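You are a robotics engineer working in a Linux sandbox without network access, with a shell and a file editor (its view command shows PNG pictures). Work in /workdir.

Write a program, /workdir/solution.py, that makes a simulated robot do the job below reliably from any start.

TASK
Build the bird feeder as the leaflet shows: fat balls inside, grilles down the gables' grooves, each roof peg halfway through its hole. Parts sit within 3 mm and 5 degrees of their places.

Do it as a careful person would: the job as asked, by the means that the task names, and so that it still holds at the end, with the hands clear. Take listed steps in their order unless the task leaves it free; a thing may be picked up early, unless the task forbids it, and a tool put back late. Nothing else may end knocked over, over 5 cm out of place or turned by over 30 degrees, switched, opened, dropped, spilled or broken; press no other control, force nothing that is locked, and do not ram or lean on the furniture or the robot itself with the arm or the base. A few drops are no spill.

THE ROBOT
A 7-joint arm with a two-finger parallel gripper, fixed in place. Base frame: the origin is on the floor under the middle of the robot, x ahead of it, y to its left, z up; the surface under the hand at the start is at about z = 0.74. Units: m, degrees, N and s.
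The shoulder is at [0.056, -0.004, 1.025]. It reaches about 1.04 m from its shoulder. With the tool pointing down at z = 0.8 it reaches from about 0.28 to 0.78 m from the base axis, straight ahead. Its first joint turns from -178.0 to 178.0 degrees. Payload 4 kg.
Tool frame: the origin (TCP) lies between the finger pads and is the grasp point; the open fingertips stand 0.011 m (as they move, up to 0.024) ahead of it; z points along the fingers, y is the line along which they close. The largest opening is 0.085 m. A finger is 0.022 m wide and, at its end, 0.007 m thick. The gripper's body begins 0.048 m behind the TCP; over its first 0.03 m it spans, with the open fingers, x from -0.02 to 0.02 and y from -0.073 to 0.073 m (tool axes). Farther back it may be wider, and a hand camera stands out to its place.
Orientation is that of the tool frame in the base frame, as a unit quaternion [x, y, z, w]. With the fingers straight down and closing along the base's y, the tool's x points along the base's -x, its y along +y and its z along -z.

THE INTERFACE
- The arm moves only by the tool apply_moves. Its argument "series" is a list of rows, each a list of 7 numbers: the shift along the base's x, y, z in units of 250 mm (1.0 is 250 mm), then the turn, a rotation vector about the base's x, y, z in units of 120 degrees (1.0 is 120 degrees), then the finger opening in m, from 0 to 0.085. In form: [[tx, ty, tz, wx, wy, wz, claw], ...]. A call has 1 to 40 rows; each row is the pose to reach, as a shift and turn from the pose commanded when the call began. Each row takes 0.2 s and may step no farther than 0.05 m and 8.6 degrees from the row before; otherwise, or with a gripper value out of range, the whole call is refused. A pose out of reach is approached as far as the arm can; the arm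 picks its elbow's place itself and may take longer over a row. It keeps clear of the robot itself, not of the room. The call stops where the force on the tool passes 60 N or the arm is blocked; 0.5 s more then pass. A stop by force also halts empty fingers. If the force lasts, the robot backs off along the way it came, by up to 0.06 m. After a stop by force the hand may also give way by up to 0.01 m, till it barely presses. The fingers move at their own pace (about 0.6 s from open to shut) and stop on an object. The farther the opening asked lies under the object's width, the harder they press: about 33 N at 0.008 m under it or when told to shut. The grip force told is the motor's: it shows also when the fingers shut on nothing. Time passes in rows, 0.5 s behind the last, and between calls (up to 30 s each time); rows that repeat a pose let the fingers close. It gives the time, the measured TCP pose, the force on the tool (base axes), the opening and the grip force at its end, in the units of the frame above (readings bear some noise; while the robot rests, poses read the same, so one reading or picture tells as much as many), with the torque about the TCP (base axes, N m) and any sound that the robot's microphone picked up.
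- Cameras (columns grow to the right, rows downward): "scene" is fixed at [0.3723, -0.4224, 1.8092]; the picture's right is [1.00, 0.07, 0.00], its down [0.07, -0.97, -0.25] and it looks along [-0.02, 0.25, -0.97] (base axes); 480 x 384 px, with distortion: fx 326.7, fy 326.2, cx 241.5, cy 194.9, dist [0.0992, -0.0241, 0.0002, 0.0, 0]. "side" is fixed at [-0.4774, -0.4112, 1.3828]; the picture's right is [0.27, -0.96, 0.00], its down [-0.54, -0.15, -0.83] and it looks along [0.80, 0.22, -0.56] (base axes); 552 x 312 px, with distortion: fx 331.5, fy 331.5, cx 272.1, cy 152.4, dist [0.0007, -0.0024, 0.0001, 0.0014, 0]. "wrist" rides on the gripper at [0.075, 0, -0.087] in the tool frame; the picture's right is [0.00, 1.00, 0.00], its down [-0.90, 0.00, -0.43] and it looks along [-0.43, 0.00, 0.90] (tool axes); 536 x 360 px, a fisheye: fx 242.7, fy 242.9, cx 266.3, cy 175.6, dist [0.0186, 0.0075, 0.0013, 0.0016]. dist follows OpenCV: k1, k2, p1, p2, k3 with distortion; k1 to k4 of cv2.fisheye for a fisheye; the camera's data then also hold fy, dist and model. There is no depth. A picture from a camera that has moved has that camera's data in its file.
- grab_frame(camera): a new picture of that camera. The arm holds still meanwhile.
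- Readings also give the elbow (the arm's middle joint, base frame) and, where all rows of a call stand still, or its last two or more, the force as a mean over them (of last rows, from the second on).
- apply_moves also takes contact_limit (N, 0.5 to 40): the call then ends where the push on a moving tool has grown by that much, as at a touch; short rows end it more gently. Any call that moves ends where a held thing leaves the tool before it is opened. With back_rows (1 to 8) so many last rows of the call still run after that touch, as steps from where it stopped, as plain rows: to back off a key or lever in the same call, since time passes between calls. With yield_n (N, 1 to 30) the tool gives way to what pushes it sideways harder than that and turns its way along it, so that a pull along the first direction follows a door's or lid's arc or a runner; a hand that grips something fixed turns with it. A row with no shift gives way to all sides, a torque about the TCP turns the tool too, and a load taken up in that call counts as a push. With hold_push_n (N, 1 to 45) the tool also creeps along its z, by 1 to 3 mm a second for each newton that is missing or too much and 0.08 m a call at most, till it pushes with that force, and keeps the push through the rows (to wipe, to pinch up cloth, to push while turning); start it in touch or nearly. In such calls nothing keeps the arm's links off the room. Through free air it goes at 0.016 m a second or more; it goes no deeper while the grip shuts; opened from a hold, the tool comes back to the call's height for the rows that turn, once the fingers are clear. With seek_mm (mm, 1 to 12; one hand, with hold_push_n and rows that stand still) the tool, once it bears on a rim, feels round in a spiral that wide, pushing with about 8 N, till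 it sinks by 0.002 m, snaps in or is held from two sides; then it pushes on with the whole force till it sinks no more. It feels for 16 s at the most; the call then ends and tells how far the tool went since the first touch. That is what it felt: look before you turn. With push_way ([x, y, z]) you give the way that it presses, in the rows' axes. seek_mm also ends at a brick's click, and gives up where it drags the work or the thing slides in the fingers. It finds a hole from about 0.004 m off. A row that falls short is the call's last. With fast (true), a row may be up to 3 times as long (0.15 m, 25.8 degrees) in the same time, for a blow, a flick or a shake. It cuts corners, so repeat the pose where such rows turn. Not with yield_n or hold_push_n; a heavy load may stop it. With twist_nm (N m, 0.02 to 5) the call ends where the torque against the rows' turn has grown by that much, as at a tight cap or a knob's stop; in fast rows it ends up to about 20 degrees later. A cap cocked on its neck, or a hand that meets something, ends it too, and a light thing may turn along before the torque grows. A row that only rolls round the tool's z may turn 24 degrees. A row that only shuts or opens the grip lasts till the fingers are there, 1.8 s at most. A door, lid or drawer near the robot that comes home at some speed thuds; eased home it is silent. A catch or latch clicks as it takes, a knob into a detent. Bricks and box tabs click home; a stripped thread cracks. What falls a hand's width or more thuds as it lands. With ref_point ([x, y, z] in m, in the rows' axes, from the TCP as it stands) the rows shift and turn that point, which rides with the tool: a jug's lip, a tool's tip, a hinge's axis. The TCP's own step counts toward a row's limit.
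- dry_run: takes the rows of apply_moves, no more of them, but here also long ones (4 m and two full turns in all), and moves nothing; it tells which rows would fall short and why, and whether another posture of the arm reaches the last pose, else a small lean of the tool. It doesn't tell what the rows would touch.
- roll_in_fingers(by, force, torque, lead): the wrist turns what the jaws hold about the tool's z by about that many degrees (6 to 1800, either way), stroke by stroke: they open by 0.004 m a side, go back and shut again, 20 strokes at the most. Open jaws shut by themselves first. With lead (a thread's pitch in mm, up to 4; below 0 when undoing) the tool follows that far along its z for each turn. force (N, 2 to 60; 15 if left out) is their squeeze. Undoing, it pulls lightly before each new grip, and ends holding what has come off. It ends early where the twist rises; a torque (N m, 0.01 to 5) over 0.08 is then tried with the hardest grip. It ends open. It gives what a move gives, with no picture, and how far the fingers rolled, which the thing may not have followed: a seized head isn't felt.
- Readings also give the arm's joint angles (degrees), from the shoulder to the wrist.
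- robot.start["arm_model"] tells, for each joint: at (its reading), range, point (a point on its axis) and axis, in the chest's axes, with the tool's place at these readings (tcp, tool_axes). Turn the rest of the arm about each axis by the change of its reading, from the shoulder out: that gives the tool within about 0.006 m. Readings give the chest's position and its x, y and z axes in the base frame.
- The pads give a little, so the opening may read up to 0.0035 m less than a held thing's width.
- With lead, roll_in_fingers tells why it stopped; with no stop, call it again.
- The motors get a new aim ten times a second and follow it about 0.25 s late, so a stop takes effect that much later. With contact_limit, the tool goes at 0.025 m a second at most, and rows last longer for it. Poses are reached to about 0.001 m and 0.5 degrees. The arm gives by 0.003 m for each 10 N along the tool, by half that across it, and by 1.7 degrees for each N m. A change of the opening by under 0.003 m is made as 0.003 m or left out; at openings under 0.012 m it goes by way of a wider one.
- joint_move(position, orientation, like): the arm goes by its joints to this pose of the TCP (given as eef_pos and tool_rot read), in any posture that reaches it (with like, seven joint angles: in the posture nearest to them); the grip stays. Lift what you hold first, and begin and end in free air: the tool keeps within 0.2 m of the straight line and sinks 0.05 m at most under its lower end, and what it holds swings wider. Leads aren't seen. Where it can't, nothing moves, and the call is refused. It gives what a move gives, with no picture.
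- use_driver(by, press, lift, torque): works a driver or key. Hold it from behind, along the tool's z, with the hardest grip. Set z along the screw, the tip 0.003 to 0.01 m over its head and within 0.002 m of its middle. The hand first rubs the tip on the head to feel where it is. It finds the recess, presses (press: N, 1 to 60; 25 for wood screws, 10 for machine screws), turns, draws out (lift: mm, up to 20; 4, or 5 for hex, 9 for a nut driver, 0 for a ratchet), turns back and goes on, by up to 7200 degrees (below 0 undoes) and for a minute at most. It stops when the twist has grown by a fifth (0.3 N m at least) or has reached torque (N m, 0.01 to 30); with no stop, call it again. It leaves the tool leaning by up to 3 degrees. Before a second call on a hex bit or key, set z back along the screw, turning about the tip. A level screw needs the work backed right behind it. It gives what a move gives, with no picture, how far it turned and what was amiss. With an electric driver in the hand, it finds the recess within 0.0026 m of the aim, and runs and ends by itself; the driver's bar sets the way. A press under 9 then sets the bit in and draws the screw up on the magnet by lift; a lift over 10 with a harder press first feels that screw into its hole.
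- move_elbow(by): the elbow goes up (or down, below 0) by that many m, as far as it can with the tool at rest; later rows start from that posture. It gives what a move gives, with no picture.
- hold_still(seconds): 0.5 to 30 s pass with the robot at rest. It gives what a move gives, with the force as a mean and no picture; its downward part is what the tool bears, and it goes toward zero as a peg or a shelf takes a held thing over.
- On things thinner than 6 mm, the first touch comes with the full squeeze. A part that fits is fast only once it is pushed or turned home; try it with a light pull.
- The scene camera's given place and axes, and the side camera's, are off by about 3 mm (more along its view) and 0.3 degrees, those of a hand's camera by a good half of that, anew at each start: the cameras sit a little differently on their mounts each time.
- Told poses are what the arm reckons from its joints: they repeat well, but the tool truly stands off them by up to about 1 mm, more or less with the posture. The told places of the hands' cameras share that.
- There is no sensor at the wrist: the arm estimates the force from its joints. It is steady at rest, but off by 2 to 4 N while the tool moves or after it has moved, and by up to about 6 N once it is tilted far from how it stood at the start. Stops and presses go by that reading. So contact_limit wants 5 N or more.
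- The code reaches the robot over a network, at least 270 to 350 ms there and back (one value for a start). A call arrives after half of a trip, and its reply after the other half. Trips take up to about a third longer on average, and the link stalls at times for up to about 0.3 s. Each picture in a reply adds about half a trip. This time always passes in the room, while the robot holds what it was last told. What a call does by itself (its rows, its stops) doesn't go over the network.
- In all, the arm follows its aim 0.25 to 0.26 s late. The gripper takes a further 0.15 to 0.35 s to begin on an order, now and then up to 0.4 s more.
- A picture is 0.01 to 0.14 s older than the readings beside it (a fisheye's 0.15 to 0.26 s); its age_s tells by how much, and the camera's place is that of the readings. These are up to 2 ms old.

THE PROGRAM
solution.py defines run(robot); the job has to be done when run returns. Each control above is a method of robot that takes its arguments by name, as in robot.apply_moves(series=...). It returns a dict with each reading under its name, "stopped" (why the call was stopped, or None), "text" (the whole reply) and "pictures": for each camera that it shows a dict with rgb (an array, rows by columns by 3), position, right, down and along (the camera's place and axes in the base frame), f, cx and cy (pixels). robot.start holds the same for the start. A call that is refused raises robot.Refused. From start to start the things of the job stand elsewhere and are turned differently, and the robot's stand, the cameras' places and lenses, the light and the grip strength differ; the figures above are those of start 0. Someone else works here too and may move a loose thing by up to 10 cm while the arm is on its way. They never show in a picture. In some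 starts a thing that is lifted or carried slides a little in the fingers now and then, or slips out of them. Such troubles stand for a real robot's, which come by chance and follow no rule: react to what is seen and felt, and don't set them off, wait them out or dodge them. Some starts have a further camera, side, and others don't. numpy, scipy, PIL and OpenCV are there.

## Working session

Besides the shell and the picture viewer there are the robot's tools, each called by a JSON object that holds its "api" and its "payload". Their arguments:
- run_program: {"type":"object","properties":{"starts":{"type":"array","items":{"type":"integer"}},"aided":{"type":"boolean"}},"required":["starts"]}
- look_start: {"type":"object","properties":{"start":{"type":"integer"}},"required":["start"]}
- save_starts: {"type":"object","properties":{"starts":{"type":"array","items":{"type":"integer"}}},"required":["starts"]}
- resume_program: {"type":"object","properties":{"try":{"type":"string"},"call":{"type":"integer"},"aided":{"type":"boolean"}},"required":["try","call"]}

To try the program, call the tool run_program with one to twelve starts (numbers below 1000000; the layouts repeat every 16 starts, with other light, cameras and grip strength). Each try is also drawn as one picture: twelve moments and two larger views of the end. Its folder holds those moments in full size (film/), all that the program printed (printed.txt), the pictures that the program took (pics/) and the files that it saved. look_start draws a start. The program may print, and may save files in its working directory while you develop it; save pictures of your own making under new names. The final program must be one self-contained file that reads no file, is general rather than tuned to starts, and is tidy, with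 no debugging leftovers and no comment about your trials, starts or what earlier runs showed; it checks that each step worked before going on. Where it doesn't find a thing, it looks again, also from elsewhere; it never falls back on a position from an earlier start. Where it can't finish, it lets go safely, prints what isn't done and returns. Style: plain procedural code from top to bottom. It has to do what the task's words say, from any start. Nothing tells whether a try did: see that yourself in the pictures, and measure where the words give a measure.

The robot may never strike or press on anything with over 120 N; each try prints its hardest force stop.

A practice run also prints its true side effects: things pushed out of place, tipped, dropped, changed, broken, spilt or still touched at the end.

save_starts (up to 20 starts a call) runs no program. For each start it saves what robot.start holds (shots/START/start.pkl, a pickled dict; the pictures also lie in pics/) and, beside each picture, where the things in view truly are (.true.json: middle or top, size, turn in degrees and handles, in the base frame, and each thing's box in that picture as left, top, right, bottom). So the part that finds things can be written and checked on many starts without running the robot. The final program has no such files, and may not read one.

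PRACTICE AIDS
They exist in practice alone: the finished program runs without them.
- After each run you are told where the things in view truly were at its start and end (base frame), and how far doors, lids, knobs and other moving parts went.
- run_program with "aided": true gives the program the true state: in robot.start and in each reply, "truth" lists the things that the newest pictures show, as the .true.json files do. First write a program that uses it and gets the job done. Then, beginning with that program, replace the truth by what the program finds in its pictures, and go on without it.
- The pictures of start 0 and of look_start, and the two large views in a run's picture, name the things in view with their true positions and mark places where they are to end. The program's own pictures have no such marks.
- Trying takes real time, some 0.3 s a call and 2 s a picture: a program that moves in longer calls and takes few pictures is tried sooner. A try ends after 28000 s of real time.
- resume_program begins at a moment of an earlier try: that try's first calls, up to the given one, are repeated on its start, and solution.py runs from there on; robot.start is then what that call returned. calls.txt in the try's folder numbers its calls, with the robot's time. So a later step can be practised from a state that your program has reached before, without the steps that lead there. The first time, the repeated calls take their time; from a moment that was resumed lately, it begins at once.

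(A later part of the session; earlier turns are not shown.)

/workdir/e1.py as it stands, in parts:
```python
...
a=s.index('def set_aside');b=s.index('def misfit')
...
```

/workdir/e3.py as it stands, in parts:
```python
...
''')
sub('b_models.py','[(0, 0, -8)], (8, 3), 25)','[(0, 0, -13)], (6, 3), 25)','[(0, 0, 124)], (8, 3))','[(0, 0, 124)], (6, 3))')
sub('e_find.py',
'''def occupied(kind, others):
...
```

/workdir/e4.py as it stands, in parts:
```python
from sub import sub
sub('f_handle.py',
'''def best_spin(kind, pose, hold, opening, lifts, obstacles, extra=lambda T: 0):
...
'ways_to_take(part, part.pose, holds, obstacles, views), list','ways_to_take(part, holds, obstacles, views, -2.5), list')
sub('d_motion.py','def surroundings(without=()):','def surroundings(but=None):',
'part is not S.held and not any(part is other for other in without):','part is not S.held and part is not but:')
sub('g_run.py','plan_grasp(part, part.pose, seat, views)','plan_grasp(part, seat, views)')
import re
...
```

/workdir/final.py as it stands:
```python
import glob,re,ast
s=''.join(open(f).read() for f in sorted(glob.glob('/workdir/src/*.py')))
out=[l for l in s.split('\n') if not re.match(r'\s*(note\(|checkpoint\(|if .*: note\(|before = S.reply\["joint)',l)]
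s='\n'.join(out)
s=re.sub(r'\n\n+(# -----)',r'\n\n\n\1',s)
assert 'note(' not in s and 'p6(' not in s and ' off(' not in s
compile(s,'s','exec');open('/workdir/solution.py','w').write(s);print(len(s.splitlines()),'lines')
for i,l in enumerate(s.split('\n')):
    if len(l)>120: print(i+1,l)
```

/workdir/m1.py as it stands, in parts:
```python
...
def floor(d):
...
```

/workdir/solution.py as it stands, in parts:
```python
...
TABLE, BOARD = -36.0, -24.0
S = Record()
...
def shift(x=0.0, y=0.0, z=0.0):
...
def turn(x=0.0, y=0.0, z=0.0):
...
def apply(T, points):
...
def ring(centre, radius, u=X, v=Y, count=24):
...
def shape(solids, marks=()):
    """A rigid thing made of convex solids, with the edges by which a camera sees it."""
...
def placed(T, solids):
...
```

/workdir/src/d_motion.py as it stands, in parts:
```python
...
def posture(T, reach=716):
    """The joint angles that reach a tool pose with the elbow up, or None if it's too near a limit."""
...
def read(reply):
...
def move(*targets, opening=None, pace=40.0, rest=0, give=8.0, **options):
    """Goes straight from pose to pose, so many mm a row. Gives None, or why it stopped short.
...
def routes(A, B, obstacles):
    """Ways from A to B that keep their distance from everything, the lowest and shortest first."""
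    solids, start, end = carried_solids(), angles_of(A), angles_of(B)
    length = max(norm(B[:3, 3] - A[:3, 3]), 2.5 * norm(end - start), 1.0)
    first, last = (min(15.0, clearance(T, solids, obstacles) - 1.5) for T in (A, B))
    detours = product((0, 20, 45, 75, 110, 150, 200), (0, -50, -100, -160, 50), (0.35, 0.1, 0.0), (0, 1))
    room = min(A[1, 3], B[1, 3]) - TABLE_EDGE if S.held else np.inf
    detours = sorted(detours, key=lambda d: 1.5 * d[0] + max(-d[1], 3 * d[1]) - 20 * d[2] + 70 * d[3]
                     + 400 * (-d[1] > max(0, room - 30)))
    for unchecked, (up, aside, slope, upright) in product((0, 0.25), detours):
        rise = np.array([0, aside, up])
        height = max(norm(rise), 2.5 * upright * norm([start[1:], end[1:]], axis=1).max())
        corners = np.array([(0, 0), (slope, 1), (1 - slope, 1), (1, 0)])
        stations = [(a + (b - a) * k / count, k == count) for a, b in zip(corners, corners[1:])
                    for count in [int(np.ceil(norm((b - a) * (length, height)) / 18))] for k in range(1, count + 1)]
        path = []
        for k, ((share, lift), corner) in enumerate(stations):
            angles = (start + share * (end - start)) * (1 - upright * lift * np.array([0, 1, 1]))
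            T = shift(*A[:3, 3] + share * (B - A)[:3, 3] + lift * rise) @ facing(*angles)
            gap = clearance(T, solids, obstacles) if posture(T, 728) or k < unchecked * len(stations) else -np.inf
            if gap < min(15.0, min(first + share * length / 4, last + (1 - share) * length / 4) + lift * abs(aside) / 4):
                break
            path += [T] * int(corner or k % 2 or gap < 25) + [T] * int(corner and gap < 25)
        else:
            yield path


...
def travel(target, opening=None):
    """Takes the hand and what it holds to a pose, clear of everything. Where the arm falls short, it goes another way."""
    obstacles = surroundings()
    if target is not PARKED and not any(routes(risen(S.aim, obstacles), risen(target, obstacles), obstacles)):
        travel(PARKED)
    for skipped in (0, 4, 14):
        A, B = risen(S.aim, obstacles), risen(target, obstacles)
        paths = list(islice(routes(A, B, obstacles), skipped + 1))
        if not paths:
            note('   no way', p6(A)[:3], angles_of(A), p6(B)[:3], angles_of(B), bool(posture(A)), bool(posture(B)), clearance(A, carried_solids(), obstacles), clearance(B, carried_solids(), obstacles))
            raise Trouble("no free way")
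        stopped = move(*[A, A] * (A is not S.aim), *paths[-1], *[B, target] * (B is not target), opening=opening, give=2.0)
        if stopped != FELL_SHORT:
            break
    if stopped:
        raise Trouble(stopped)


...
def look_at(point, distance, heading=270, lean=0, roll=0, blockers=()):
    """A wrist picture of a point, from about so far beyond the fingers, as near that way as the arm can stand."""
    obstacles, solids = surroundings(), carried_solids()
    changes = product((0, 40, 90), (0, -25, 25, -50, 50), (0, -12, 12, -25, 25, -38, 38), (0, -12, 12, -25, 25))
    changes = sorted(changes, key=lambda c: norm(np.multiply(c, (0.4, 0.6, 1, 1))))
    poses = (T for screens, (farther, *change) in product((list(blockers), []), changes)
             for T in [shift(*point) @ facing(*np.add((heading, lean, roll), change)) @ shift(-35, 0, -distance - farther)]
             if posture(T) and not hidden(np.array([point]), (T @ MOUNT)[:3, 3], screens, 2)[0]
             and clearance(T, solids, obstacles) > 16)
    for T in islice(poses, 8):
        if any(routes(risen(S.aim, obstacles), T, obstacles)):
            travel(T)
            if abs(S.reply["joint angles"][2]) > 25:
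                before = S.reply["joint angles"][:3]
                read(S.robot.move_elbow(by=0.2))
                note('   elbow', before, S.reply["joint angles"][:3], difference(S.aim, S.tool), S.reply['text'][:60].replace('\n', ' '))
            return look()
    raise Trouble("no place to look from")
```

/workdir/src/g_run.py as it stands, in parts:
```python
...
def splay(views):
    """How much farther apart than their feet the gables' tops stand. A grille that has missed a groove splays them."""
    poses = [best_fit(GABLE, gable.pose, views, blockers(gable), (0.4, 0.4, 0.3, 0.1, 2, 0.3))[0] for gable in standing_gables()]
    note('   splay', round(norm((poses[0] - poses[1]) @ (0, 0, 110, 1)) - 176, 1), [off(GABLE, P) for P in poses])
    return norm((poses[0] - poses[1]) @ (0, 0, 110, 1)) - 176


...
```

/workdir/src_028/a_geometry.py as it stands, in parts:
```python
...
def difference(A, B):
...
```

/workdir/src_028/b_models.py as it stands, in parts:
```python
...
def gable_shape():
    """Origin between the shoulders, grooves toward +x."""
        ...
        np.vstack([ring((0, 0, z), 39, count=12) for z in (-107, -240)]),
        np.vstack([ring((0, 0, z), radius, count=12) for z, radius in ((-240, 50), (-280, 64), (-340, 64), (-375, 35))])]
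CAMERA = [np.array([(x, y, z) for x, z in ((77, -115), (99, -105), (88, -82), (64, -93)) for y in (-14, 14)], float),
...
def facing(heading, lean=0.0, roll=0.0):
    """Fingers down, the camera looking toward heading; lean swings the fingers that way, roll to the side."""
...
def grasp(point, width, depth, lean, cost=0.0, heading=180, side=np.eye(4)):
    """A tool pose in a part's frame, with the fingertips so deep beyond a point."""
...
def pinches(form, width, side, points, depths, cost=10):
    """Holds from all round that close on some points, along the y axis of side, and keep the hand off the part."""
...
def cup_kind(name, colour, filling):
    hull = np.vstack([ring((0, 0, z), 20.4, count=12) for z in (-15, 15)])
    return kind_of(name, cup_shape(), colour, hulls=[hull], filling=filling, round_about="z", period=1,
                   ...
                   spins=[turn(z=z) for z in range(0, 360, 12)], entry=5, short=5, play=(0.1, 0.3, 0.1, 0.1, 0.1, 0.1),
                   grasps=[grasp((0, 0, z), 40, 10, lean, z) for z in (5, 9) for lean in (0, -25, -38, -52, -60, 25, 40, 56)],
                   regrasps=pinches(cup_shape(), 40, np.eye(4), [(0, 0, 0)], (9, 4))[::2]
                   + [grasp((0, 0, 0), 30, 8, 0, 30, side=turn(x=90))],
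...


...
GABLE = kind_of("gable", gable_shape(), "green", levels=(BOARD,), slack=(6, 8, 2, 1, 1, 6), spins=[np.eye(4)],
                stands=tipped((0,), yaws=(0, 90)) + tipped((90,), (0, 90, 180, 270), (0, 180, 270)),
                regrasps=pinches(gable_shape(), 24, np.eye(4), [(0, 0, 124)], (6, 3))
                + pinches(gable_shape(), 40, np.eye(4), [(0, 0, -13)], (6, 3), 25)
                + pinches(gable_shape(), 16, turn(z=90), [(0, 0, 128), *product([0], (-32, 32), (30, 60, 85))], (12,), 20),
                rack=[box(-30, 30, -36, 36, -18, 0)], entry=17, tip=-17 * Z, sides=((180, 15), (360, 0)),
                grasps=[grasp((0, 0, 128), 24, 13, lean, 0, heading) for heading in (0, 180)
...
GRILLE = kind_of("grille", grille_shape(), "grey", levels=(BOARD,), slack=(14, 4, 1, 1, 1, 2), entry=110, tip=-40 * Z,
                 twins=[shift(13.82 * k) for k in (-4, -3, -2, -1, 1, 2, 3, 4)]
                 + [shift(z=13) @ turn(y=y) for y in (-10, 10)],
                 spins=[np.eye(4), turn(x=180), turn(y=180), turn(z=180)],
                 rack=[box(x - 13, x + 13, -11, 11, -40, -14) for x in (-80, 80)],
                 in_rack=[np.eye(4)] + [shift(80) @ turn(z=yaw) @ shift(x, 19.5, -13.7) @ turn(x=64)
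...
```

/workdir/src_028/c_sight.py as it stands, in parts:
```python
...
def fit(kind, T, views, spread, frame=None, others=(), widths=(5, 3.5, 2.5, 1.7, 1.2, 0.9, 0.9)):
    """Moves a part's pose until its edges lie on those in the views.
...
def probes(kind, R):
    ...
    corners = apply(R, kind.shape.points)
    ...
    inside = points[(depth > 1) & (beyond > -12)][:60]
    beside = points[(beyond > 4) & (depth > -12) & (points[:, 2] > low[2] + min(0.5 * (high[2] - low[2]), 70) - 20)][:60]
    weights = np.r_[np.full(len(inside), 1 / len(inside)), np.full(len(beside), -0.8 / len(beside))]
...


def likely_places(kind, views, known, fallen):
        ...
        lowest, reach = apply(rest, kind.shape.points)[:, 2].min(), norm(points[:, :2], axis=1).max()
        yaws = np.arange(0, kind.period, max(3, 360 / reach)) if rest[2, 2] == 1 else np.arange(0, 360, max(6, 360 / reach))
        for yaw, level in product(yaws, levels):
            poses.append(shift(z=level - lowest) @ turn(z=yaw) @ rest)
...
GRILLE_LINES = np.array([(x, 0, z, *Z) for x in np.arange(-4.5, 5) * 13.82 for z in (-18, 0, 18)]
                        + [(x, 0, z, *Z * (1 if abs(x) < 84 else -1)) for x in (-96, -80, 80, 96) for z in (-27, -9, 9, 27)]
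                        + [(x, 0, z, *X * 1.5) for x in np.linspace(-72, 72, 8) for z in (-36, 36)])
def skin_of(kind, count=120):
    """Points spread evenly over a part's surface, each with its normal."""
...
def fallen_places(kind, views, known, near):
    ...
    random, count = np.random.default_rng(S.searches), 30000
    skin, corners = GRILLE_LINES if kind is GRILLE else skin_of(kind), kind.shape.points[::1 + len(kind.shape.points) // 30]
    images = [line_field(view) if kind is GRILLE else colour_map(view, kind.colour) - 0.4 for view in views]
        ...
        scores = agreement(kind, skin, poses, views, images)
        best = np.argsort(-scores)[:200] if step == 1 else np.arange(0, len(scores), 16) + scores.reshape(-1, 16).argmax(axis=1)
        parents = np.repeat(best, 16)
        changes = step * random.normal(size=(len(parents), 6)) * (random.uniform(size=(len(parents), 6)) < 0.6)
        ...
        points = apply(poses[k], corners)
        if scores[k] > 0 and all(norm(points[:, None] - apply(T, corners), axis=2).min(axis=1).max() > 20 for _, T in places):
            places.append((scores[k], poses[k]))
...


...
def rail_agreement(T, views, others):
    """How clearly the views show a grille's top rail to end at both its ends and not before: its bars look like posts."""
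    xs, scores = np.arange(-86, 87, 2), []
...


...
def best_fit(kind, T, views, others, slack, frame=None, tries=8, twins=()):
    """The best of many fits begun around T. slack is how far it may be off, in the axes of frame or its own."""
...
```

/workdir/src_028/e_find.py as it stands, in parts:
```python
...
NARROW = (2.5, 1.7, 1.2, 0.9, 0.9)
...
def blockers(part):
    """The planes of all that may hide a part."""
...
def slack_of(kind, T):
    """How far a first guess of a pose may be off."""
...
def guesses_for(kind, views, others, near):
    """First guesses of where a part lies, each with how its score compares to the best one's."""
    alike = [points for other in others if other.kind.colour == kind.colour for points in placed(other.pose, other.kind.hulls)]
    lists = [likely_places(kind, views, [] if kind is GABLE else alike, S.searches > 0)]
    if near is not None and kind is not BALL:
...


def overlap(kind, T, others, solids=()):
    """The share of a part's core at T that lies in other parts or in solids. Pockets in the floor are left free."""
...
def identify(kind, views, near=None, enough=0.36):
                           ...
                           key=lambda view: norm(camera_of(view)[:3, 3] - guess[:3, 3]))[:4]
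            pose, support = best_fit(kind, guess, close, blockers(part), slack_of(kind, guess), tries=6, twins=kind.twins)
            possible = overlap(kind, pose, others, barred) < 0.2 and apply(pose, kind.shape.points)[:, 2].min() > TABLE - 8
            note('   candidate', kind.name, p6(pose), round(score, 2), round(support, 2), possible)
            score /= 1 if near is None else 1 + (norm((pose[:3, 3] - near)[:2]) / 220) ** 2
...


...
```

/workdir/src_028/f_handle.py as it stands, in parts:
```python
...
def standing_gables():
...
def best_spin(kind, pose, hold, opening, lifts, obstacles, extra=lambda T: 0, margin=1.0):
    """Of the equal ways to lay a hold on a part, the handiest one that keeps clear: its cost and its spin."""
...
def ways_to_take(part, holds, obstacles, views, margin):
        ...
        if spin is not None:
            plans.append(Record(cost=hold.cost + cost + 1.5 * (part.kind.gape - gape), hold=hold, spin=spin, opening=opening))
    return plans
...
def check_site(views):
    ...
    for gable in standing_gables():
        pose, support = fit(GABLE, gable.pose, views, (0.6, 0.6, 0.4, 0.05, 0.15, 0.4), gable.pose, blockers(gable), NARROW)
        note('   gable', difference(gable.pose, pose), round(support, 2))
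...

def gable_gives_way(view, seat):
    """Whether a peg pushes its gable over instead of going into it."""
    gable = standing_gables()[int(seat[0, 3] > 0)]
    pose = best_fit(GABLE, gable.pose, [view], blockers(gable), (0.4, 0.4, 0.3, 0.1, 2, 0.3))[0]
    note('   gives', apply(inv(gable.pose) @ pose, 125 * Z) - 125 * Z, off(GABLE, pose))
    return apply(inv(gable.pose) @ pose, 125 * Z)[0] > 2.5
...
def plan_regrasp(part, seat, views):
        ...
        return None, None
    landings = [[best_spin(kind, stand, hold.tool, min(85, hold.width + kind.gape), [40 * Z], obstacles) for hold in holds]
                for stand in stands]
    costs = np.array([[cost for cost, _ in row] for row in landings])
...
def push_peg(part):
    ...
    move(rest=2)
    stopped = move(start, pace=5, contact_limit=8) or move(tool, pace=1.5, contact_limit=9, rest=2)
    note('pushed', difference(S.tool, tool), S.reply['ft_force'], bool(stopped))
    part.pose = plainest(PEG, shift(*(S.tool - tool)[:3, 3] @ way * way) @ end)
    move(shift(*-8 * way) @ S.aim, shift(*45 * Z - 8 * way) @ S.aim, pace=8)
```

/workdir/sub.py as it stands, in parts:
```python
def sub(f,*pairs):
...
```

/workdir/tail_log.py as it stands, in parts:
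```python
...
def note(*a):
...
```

```bash
cd /workdir; cat > /tmp/e.py <<'E'
from sub import sub
sub('b_models.py',
'''        np.vstack([ring((0, 0, z), radius, count=12) for z, radius in ((-240, 50), (-280, 64), (-340, 64), (-375, 35))])]''',
'''        np.vstack([ring((0, 0, z), r, count=12) for z, r in ((-240, 50), (-280, 64), (-340, 64), (-375, 35))])]''',
'''                   grasps=[grasp((0, 0, z), 40, 10, lean, z) for z in (5, 9) for lean in (0, -25, -38, -52, -60, 25, 40, 56)],''',
'''                   grasps=[grasp((0, 0, z), 40, 10, lean, z) for z in (5, 9)
                           for lean in (0, -25, -38, -52, -60, 25, 40, 56)],''',
'''                + pinches(gable_shape(), 16, turn(z=90), [(0, 0, 128), *product([0], (-32, 32), (30, 60, 85))], (12,), 20),''',
'''                + pinches(gable_shape(), 16, turn(z=90), [(0, 0, 128), *product([0], (-32, 32), (30, 60, 85))],
                          (12,), 20),''')
sub('c_sight.py',
'''    beside = points[(beyond > 4) & (depth > -12) & (points[:, 2] > low[2] + min(0.5 * (high[2] - low[2]), 70) - 20)][:60]''',
'''    waist = low[2] + min(0.5 * (high[2] - low[2]), 70)
    beside = points[(beyond > 4) & (depth > -12) & (points[:, 2] > waist - 20)][:60]''',
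'''        yaws = np.arange(0, kind.period, max(3, 360 / reach)) if rest[2, 2] == 1 else np.arange(0, 360, max(6, 360 / reach))
        for yaw, level in product(yaws, levels):''',
'''        period, finest = (kind.period, 3) if rest[2, 2] == 1 else (360, 6)
        for yaw, level in product(np.arange(0, period, max(finest, 360 / reach)), levels):''',
'''                        + [(x, 0, z, *Z * (1 if abs(x) < 84 else -1)) for x in (-96, -80, 80, 96) for z in (-27, -9, 9, 27)]''',
'''                        + [(x, 0, z, *Z * np.sign(84 - abs(x))) for x in (-96, -80, 80, 96) for z in (-27, -9, 9, 27)]''',
'''    skin, corners = GRILLE_LINES if kind is GRILLE else skin_of(kind), kind.shape.points[::1 + len(kind.shape.points) // 30]''',
'''    skin = GRILLE_LINES if kind is GRILLE else skin_of(kind)
    corners = kind.shape.points[::1 + len(kind.shape.points) // 30]''',
'''        best = np.argsort(-scores)[:200] if step == 1 else np.arange(0, len(scores), 16) + scores.reshape(-1, 16).argmax(axis=1)
''','''        best = np.arange(0, len(scores), 16) + scores.reshape(-1, 16).argmax(axis=1)
        best = np.argsort(-scores)[:200] if step == 1 else best
''',
'''        if scores[k] > 0 and all(norm(points[:, None] - apply(T, corners), axis=2).min(axis=1).max() > 20 for _, T in places):''',
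'''        gaps = [norm(points[:, None] - apply(T, corners), axis=2).min(axis=1).max() for _, T in places]
        if scores[k] > 0 and min(gaps, default=np.inf) > 20:''',
'''"""How clearly the views show a grille's top rail to end at both its ends and not before: its bars look like posts."""''',
'''"""How clearly the views show a grille's top rail to end just at its ends: its bars look like its end posts."""''')
sub('d_motion.py',
'''            if gap < min(15.0, min(first + share * length / 4, last + (1 - share) * length / 4) + lift * abs(aside) / 4):''',
'''            wanted = min(first + share * length / 4, last + (1 - share) * length / 4) + lift * abs(aside) / 4
            if gap < min(15.0, wanted):''',
'''"""Takes the hand and what it holds to a pose, clear of everything. Where the arm falls short, it goes another way."""''',
'''"""Takes the hand and its load to a pose, clear of everything. Where the arm falls short, it goes another way."""''',
'''        stopped = move(*[A, A] * (A is not S.aim), *paths[-1], *[B, target] * (B is not target), opening=opening, give=2.0)''',
'''        way_out, way_down = [A, A] * (A is not S.aim), [B, target] * (B is not target)
        stopped = move(*way_out, *paths[-1], *way_down, opening=opening, give=2.0)''',
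'''    poses = (T for screens, (farther, *change) in product((list(blockers), []), changes)
             for T in [shift(*point) @ facing(*np.add((heading, lean, roll), change)) @ shift(-35, 0, -distance - farther)]
             if posture(T)''',
'''    stands = [shift(*point) @ facing(*np.add((heading, lean, roll), change)) @ shift(-35, 0, -distance - farther)
              for farther, *change in changes]
    poses = (T for screens, T in product((list(blockers), []), stands)
             if posture(T)''')
sub('e_find.py',
'''    alike = [points for other in others if other.kind.colour == kind.colour for points in placed(other.pose, other.kind.hulls)]''',
'''    alike = [points for other in others if other.kind.colour == kind.colour
             for points in placed(other.pose, other.kind.hulls)]''',
'''            pose, support = best_fit(kind, guess, close, blockers(part), slack_of(kind, guess), tries=6, twins=kind.twins)
            possible = overlap(kind, pose, others, barred) < 0.2 and apply(pose, kind.shape.points)[:, 2].min() > TABLE - 8
''','''            pose, support = best_fit(kind, guess, close, blockers(part), slack_of(kind, guess), None, 6, kind.twins)
            lowest = apply(pose, kind.shape.points)[:, 2].min()
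            possible = overlap(kind, pose, others, barred) < 0.2 and lowest > TABLE - 8
''')
sub('f_handle.py',
'''            plans.append(Record(cost=hold.cost + cost + 1.5 * (part.kind.gape - gape), hold=hold, spin=spin, opening=opening))''',
'''            cost += hold.cost + 1.5 * (part.kind.gape - gape)
            plans.append(Record(cost=cost, hold=hold, spin=spin, opening=opening))''',
'''        pose, support = fit(GABLE, gable.pose, views, (0.6, 0.6, 0.4, 0.05, 0.15, 0.4), gable.pose, blockers(gable), NARROW)''',
'''        spread = (0.6, 0.6, 0.4, 0.05, 0.15, 0.4)
        pose, support = fit(GABLE, gable.pose, views, spread, gable.pose, blockers(gable), NARROW)''',
'''    landings = [[best_spin(kind, stand, hold.tool, min(85, hold.width + kind.gape), [40 * Z], obstacles) for hold in holds]
                for stand in stands]''',
'''    landings = [[best_spin(kind, stand, hold.tool, min(85, hold.width + kind.gape), [40 * Z], obstacles)
                 for hold in holds] for stand in stands]''',
'''def gable_gives_way(view, seat):
    """Whether a peg pushes its gable over instead of going into it."""
    gable = standing_gables()[int(seat[0, 3] > 0)]
    pose = best_fit(GABLE, gable.pose, [view], blockers(gable), (0.4, 0.4, 0.3, 0.1, 2, 0.3))[0]
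''','''def leaning_pose(gable, views):
    """A standing gable's pose in the views, free to lean along the floor."""
    return best_fit(GABLE, gable.pose, views, blockers(gable), (0.4, 0.4, 0.3, 0.1, 2, 0.3))[0]


def gable_gives_way(view, seat):
    """Whether a peg pushes its gable over instead of going into it."""
    gable = standing_gables()[int(seat[0, 3] > 0)]
    pose = leaning_pose(gable, [view])
''')
sub('g_run.py',
'''    poses = [best_fit(GABLE, gable.pose, views, blockers(gable), (0.4, 0.4, 0.3, 0.1, 2, 0.3))[0] for gable in standing_gables()]''',
'''    poses = [leaning_pose(gable, views) for gable in standing_gables()]''')
E
PYTHONPATH=. python /tmp/e.py; python final.py; cat > lint.py <<'E'
import ast,builtins,sys
src=open('/workdir/solution.py').read();t=ast.parse(src)
top={n.name for n in t.body if isinstance(n,(ast.FunctionDef,ast.ClassDef))}
for n in t.body:
    if isinstance(n,(ast.Import,ast.ImportFrom)): top|={(a.asname or a.name) for a in n.names}
    elif isinstance(n,(ast.Assign,ast.AugAssign)): top|={m.id for m in ast.walk(n) if isinstance(m,ast.Name) and isinstance(m.ctx,ast.Store)}
loads={m.id for m in ast.walk(t) if isinstance(m,ast.Name) and isinstance(m.ctx,ast.Load)}
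print('unused top',top-loads)
for f in t.body:
    if isinstance(f,ast.FunctionDef):
        st={m.id for m in ast.walk(f) if isinstance(m,ast.Name) and isinstance(m.ctx,ast.Store)}|{a.arg for m in ast.walk(f) if isinstance(m,ast.arguments) for a in m.args+m.kwonlyargs+[x for x in (m.vararg,m.kwarg) if x]}|{m.name for m in ast.walk(f) if isinstance(m,(ast.FunctionDef,ast.ExceptHandler)) and m is not f and m.name}
        ld={m.id for m in ast.walk(f) if isinstance(m,ast.Name) and isinstance(m.ctx,ast.Load)}
        if st-ld-{'_'}: print(f.name,'unused',st-ld-{'_'})
        if ld-st-top-set(dir(builtins)): print(f.name,'UNDEFINED',ld-st-top-set(dir(builtins)))
E
python lint.py; python -c "import solution"
```

```text
1677 lines
unused top {'run'}
push_peg unused {'stopped'}
```

```bash
cd /workdir; cat > /tmp/e.py <<'E'
from sub import sub
sub('f_handle.py','''    stopped = move(start, pace=5, contact_limit=8) or move(tool, pace=1.5, contact_limit=9, rest=2)
    note('pushed', difference(S.tool, tool), S.reply['ft_force'], bool(stopped))
''','''    if not move(start, pace=5, contact_limit=8):
        move(tool, pace=1.5, contact_limit=9, rest=2)
    note('pushed', difference(S.tool, tool), S.reply['ft_force'])
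''')
E
PYTHONPATH=. python /tmp/e.py; python final.py; python lint.py; cat final_err.py
```

```text
1678 lines
unused top {'run'}
"""true end errors against the floor, from the truth of the last pictures of aided runs"""
exec(open('dev.py').read())
for d in sorted(glob.glob(f'/workdir/runs/{sys.argv[1]}')):
    E=[]
    with open(d+'/log.pkl','rb') as f:
        while True:
            try: E.append(pickle.load(f))
            except EOFError: break
    S.bench=E[-1]['bench'];out=[]
    def last(kind,T):
        for e in E[:-12:-1]:
            LOG.last=e['truth'];P,t=true_of(kind,T)
            if P is not None and norm((P-T)[:3,3])<15: return P,t
        return None,None
    F=last(FLOOR,np.eye(4))[0];F=F if F[0,0]>0 else F@turn(z=180)
    for kind,seat in LEAFLET:
        P,t=last(kind,F@seat)
        out.append('--' if P is None else '%.1f'%norm((P-F@seat)[:3,3])+('/%d'%t if t>1 and kind is not BALL else ''))
    print(d[-8:],'floor',F[:2,3].round(1),' '.join(out))
```

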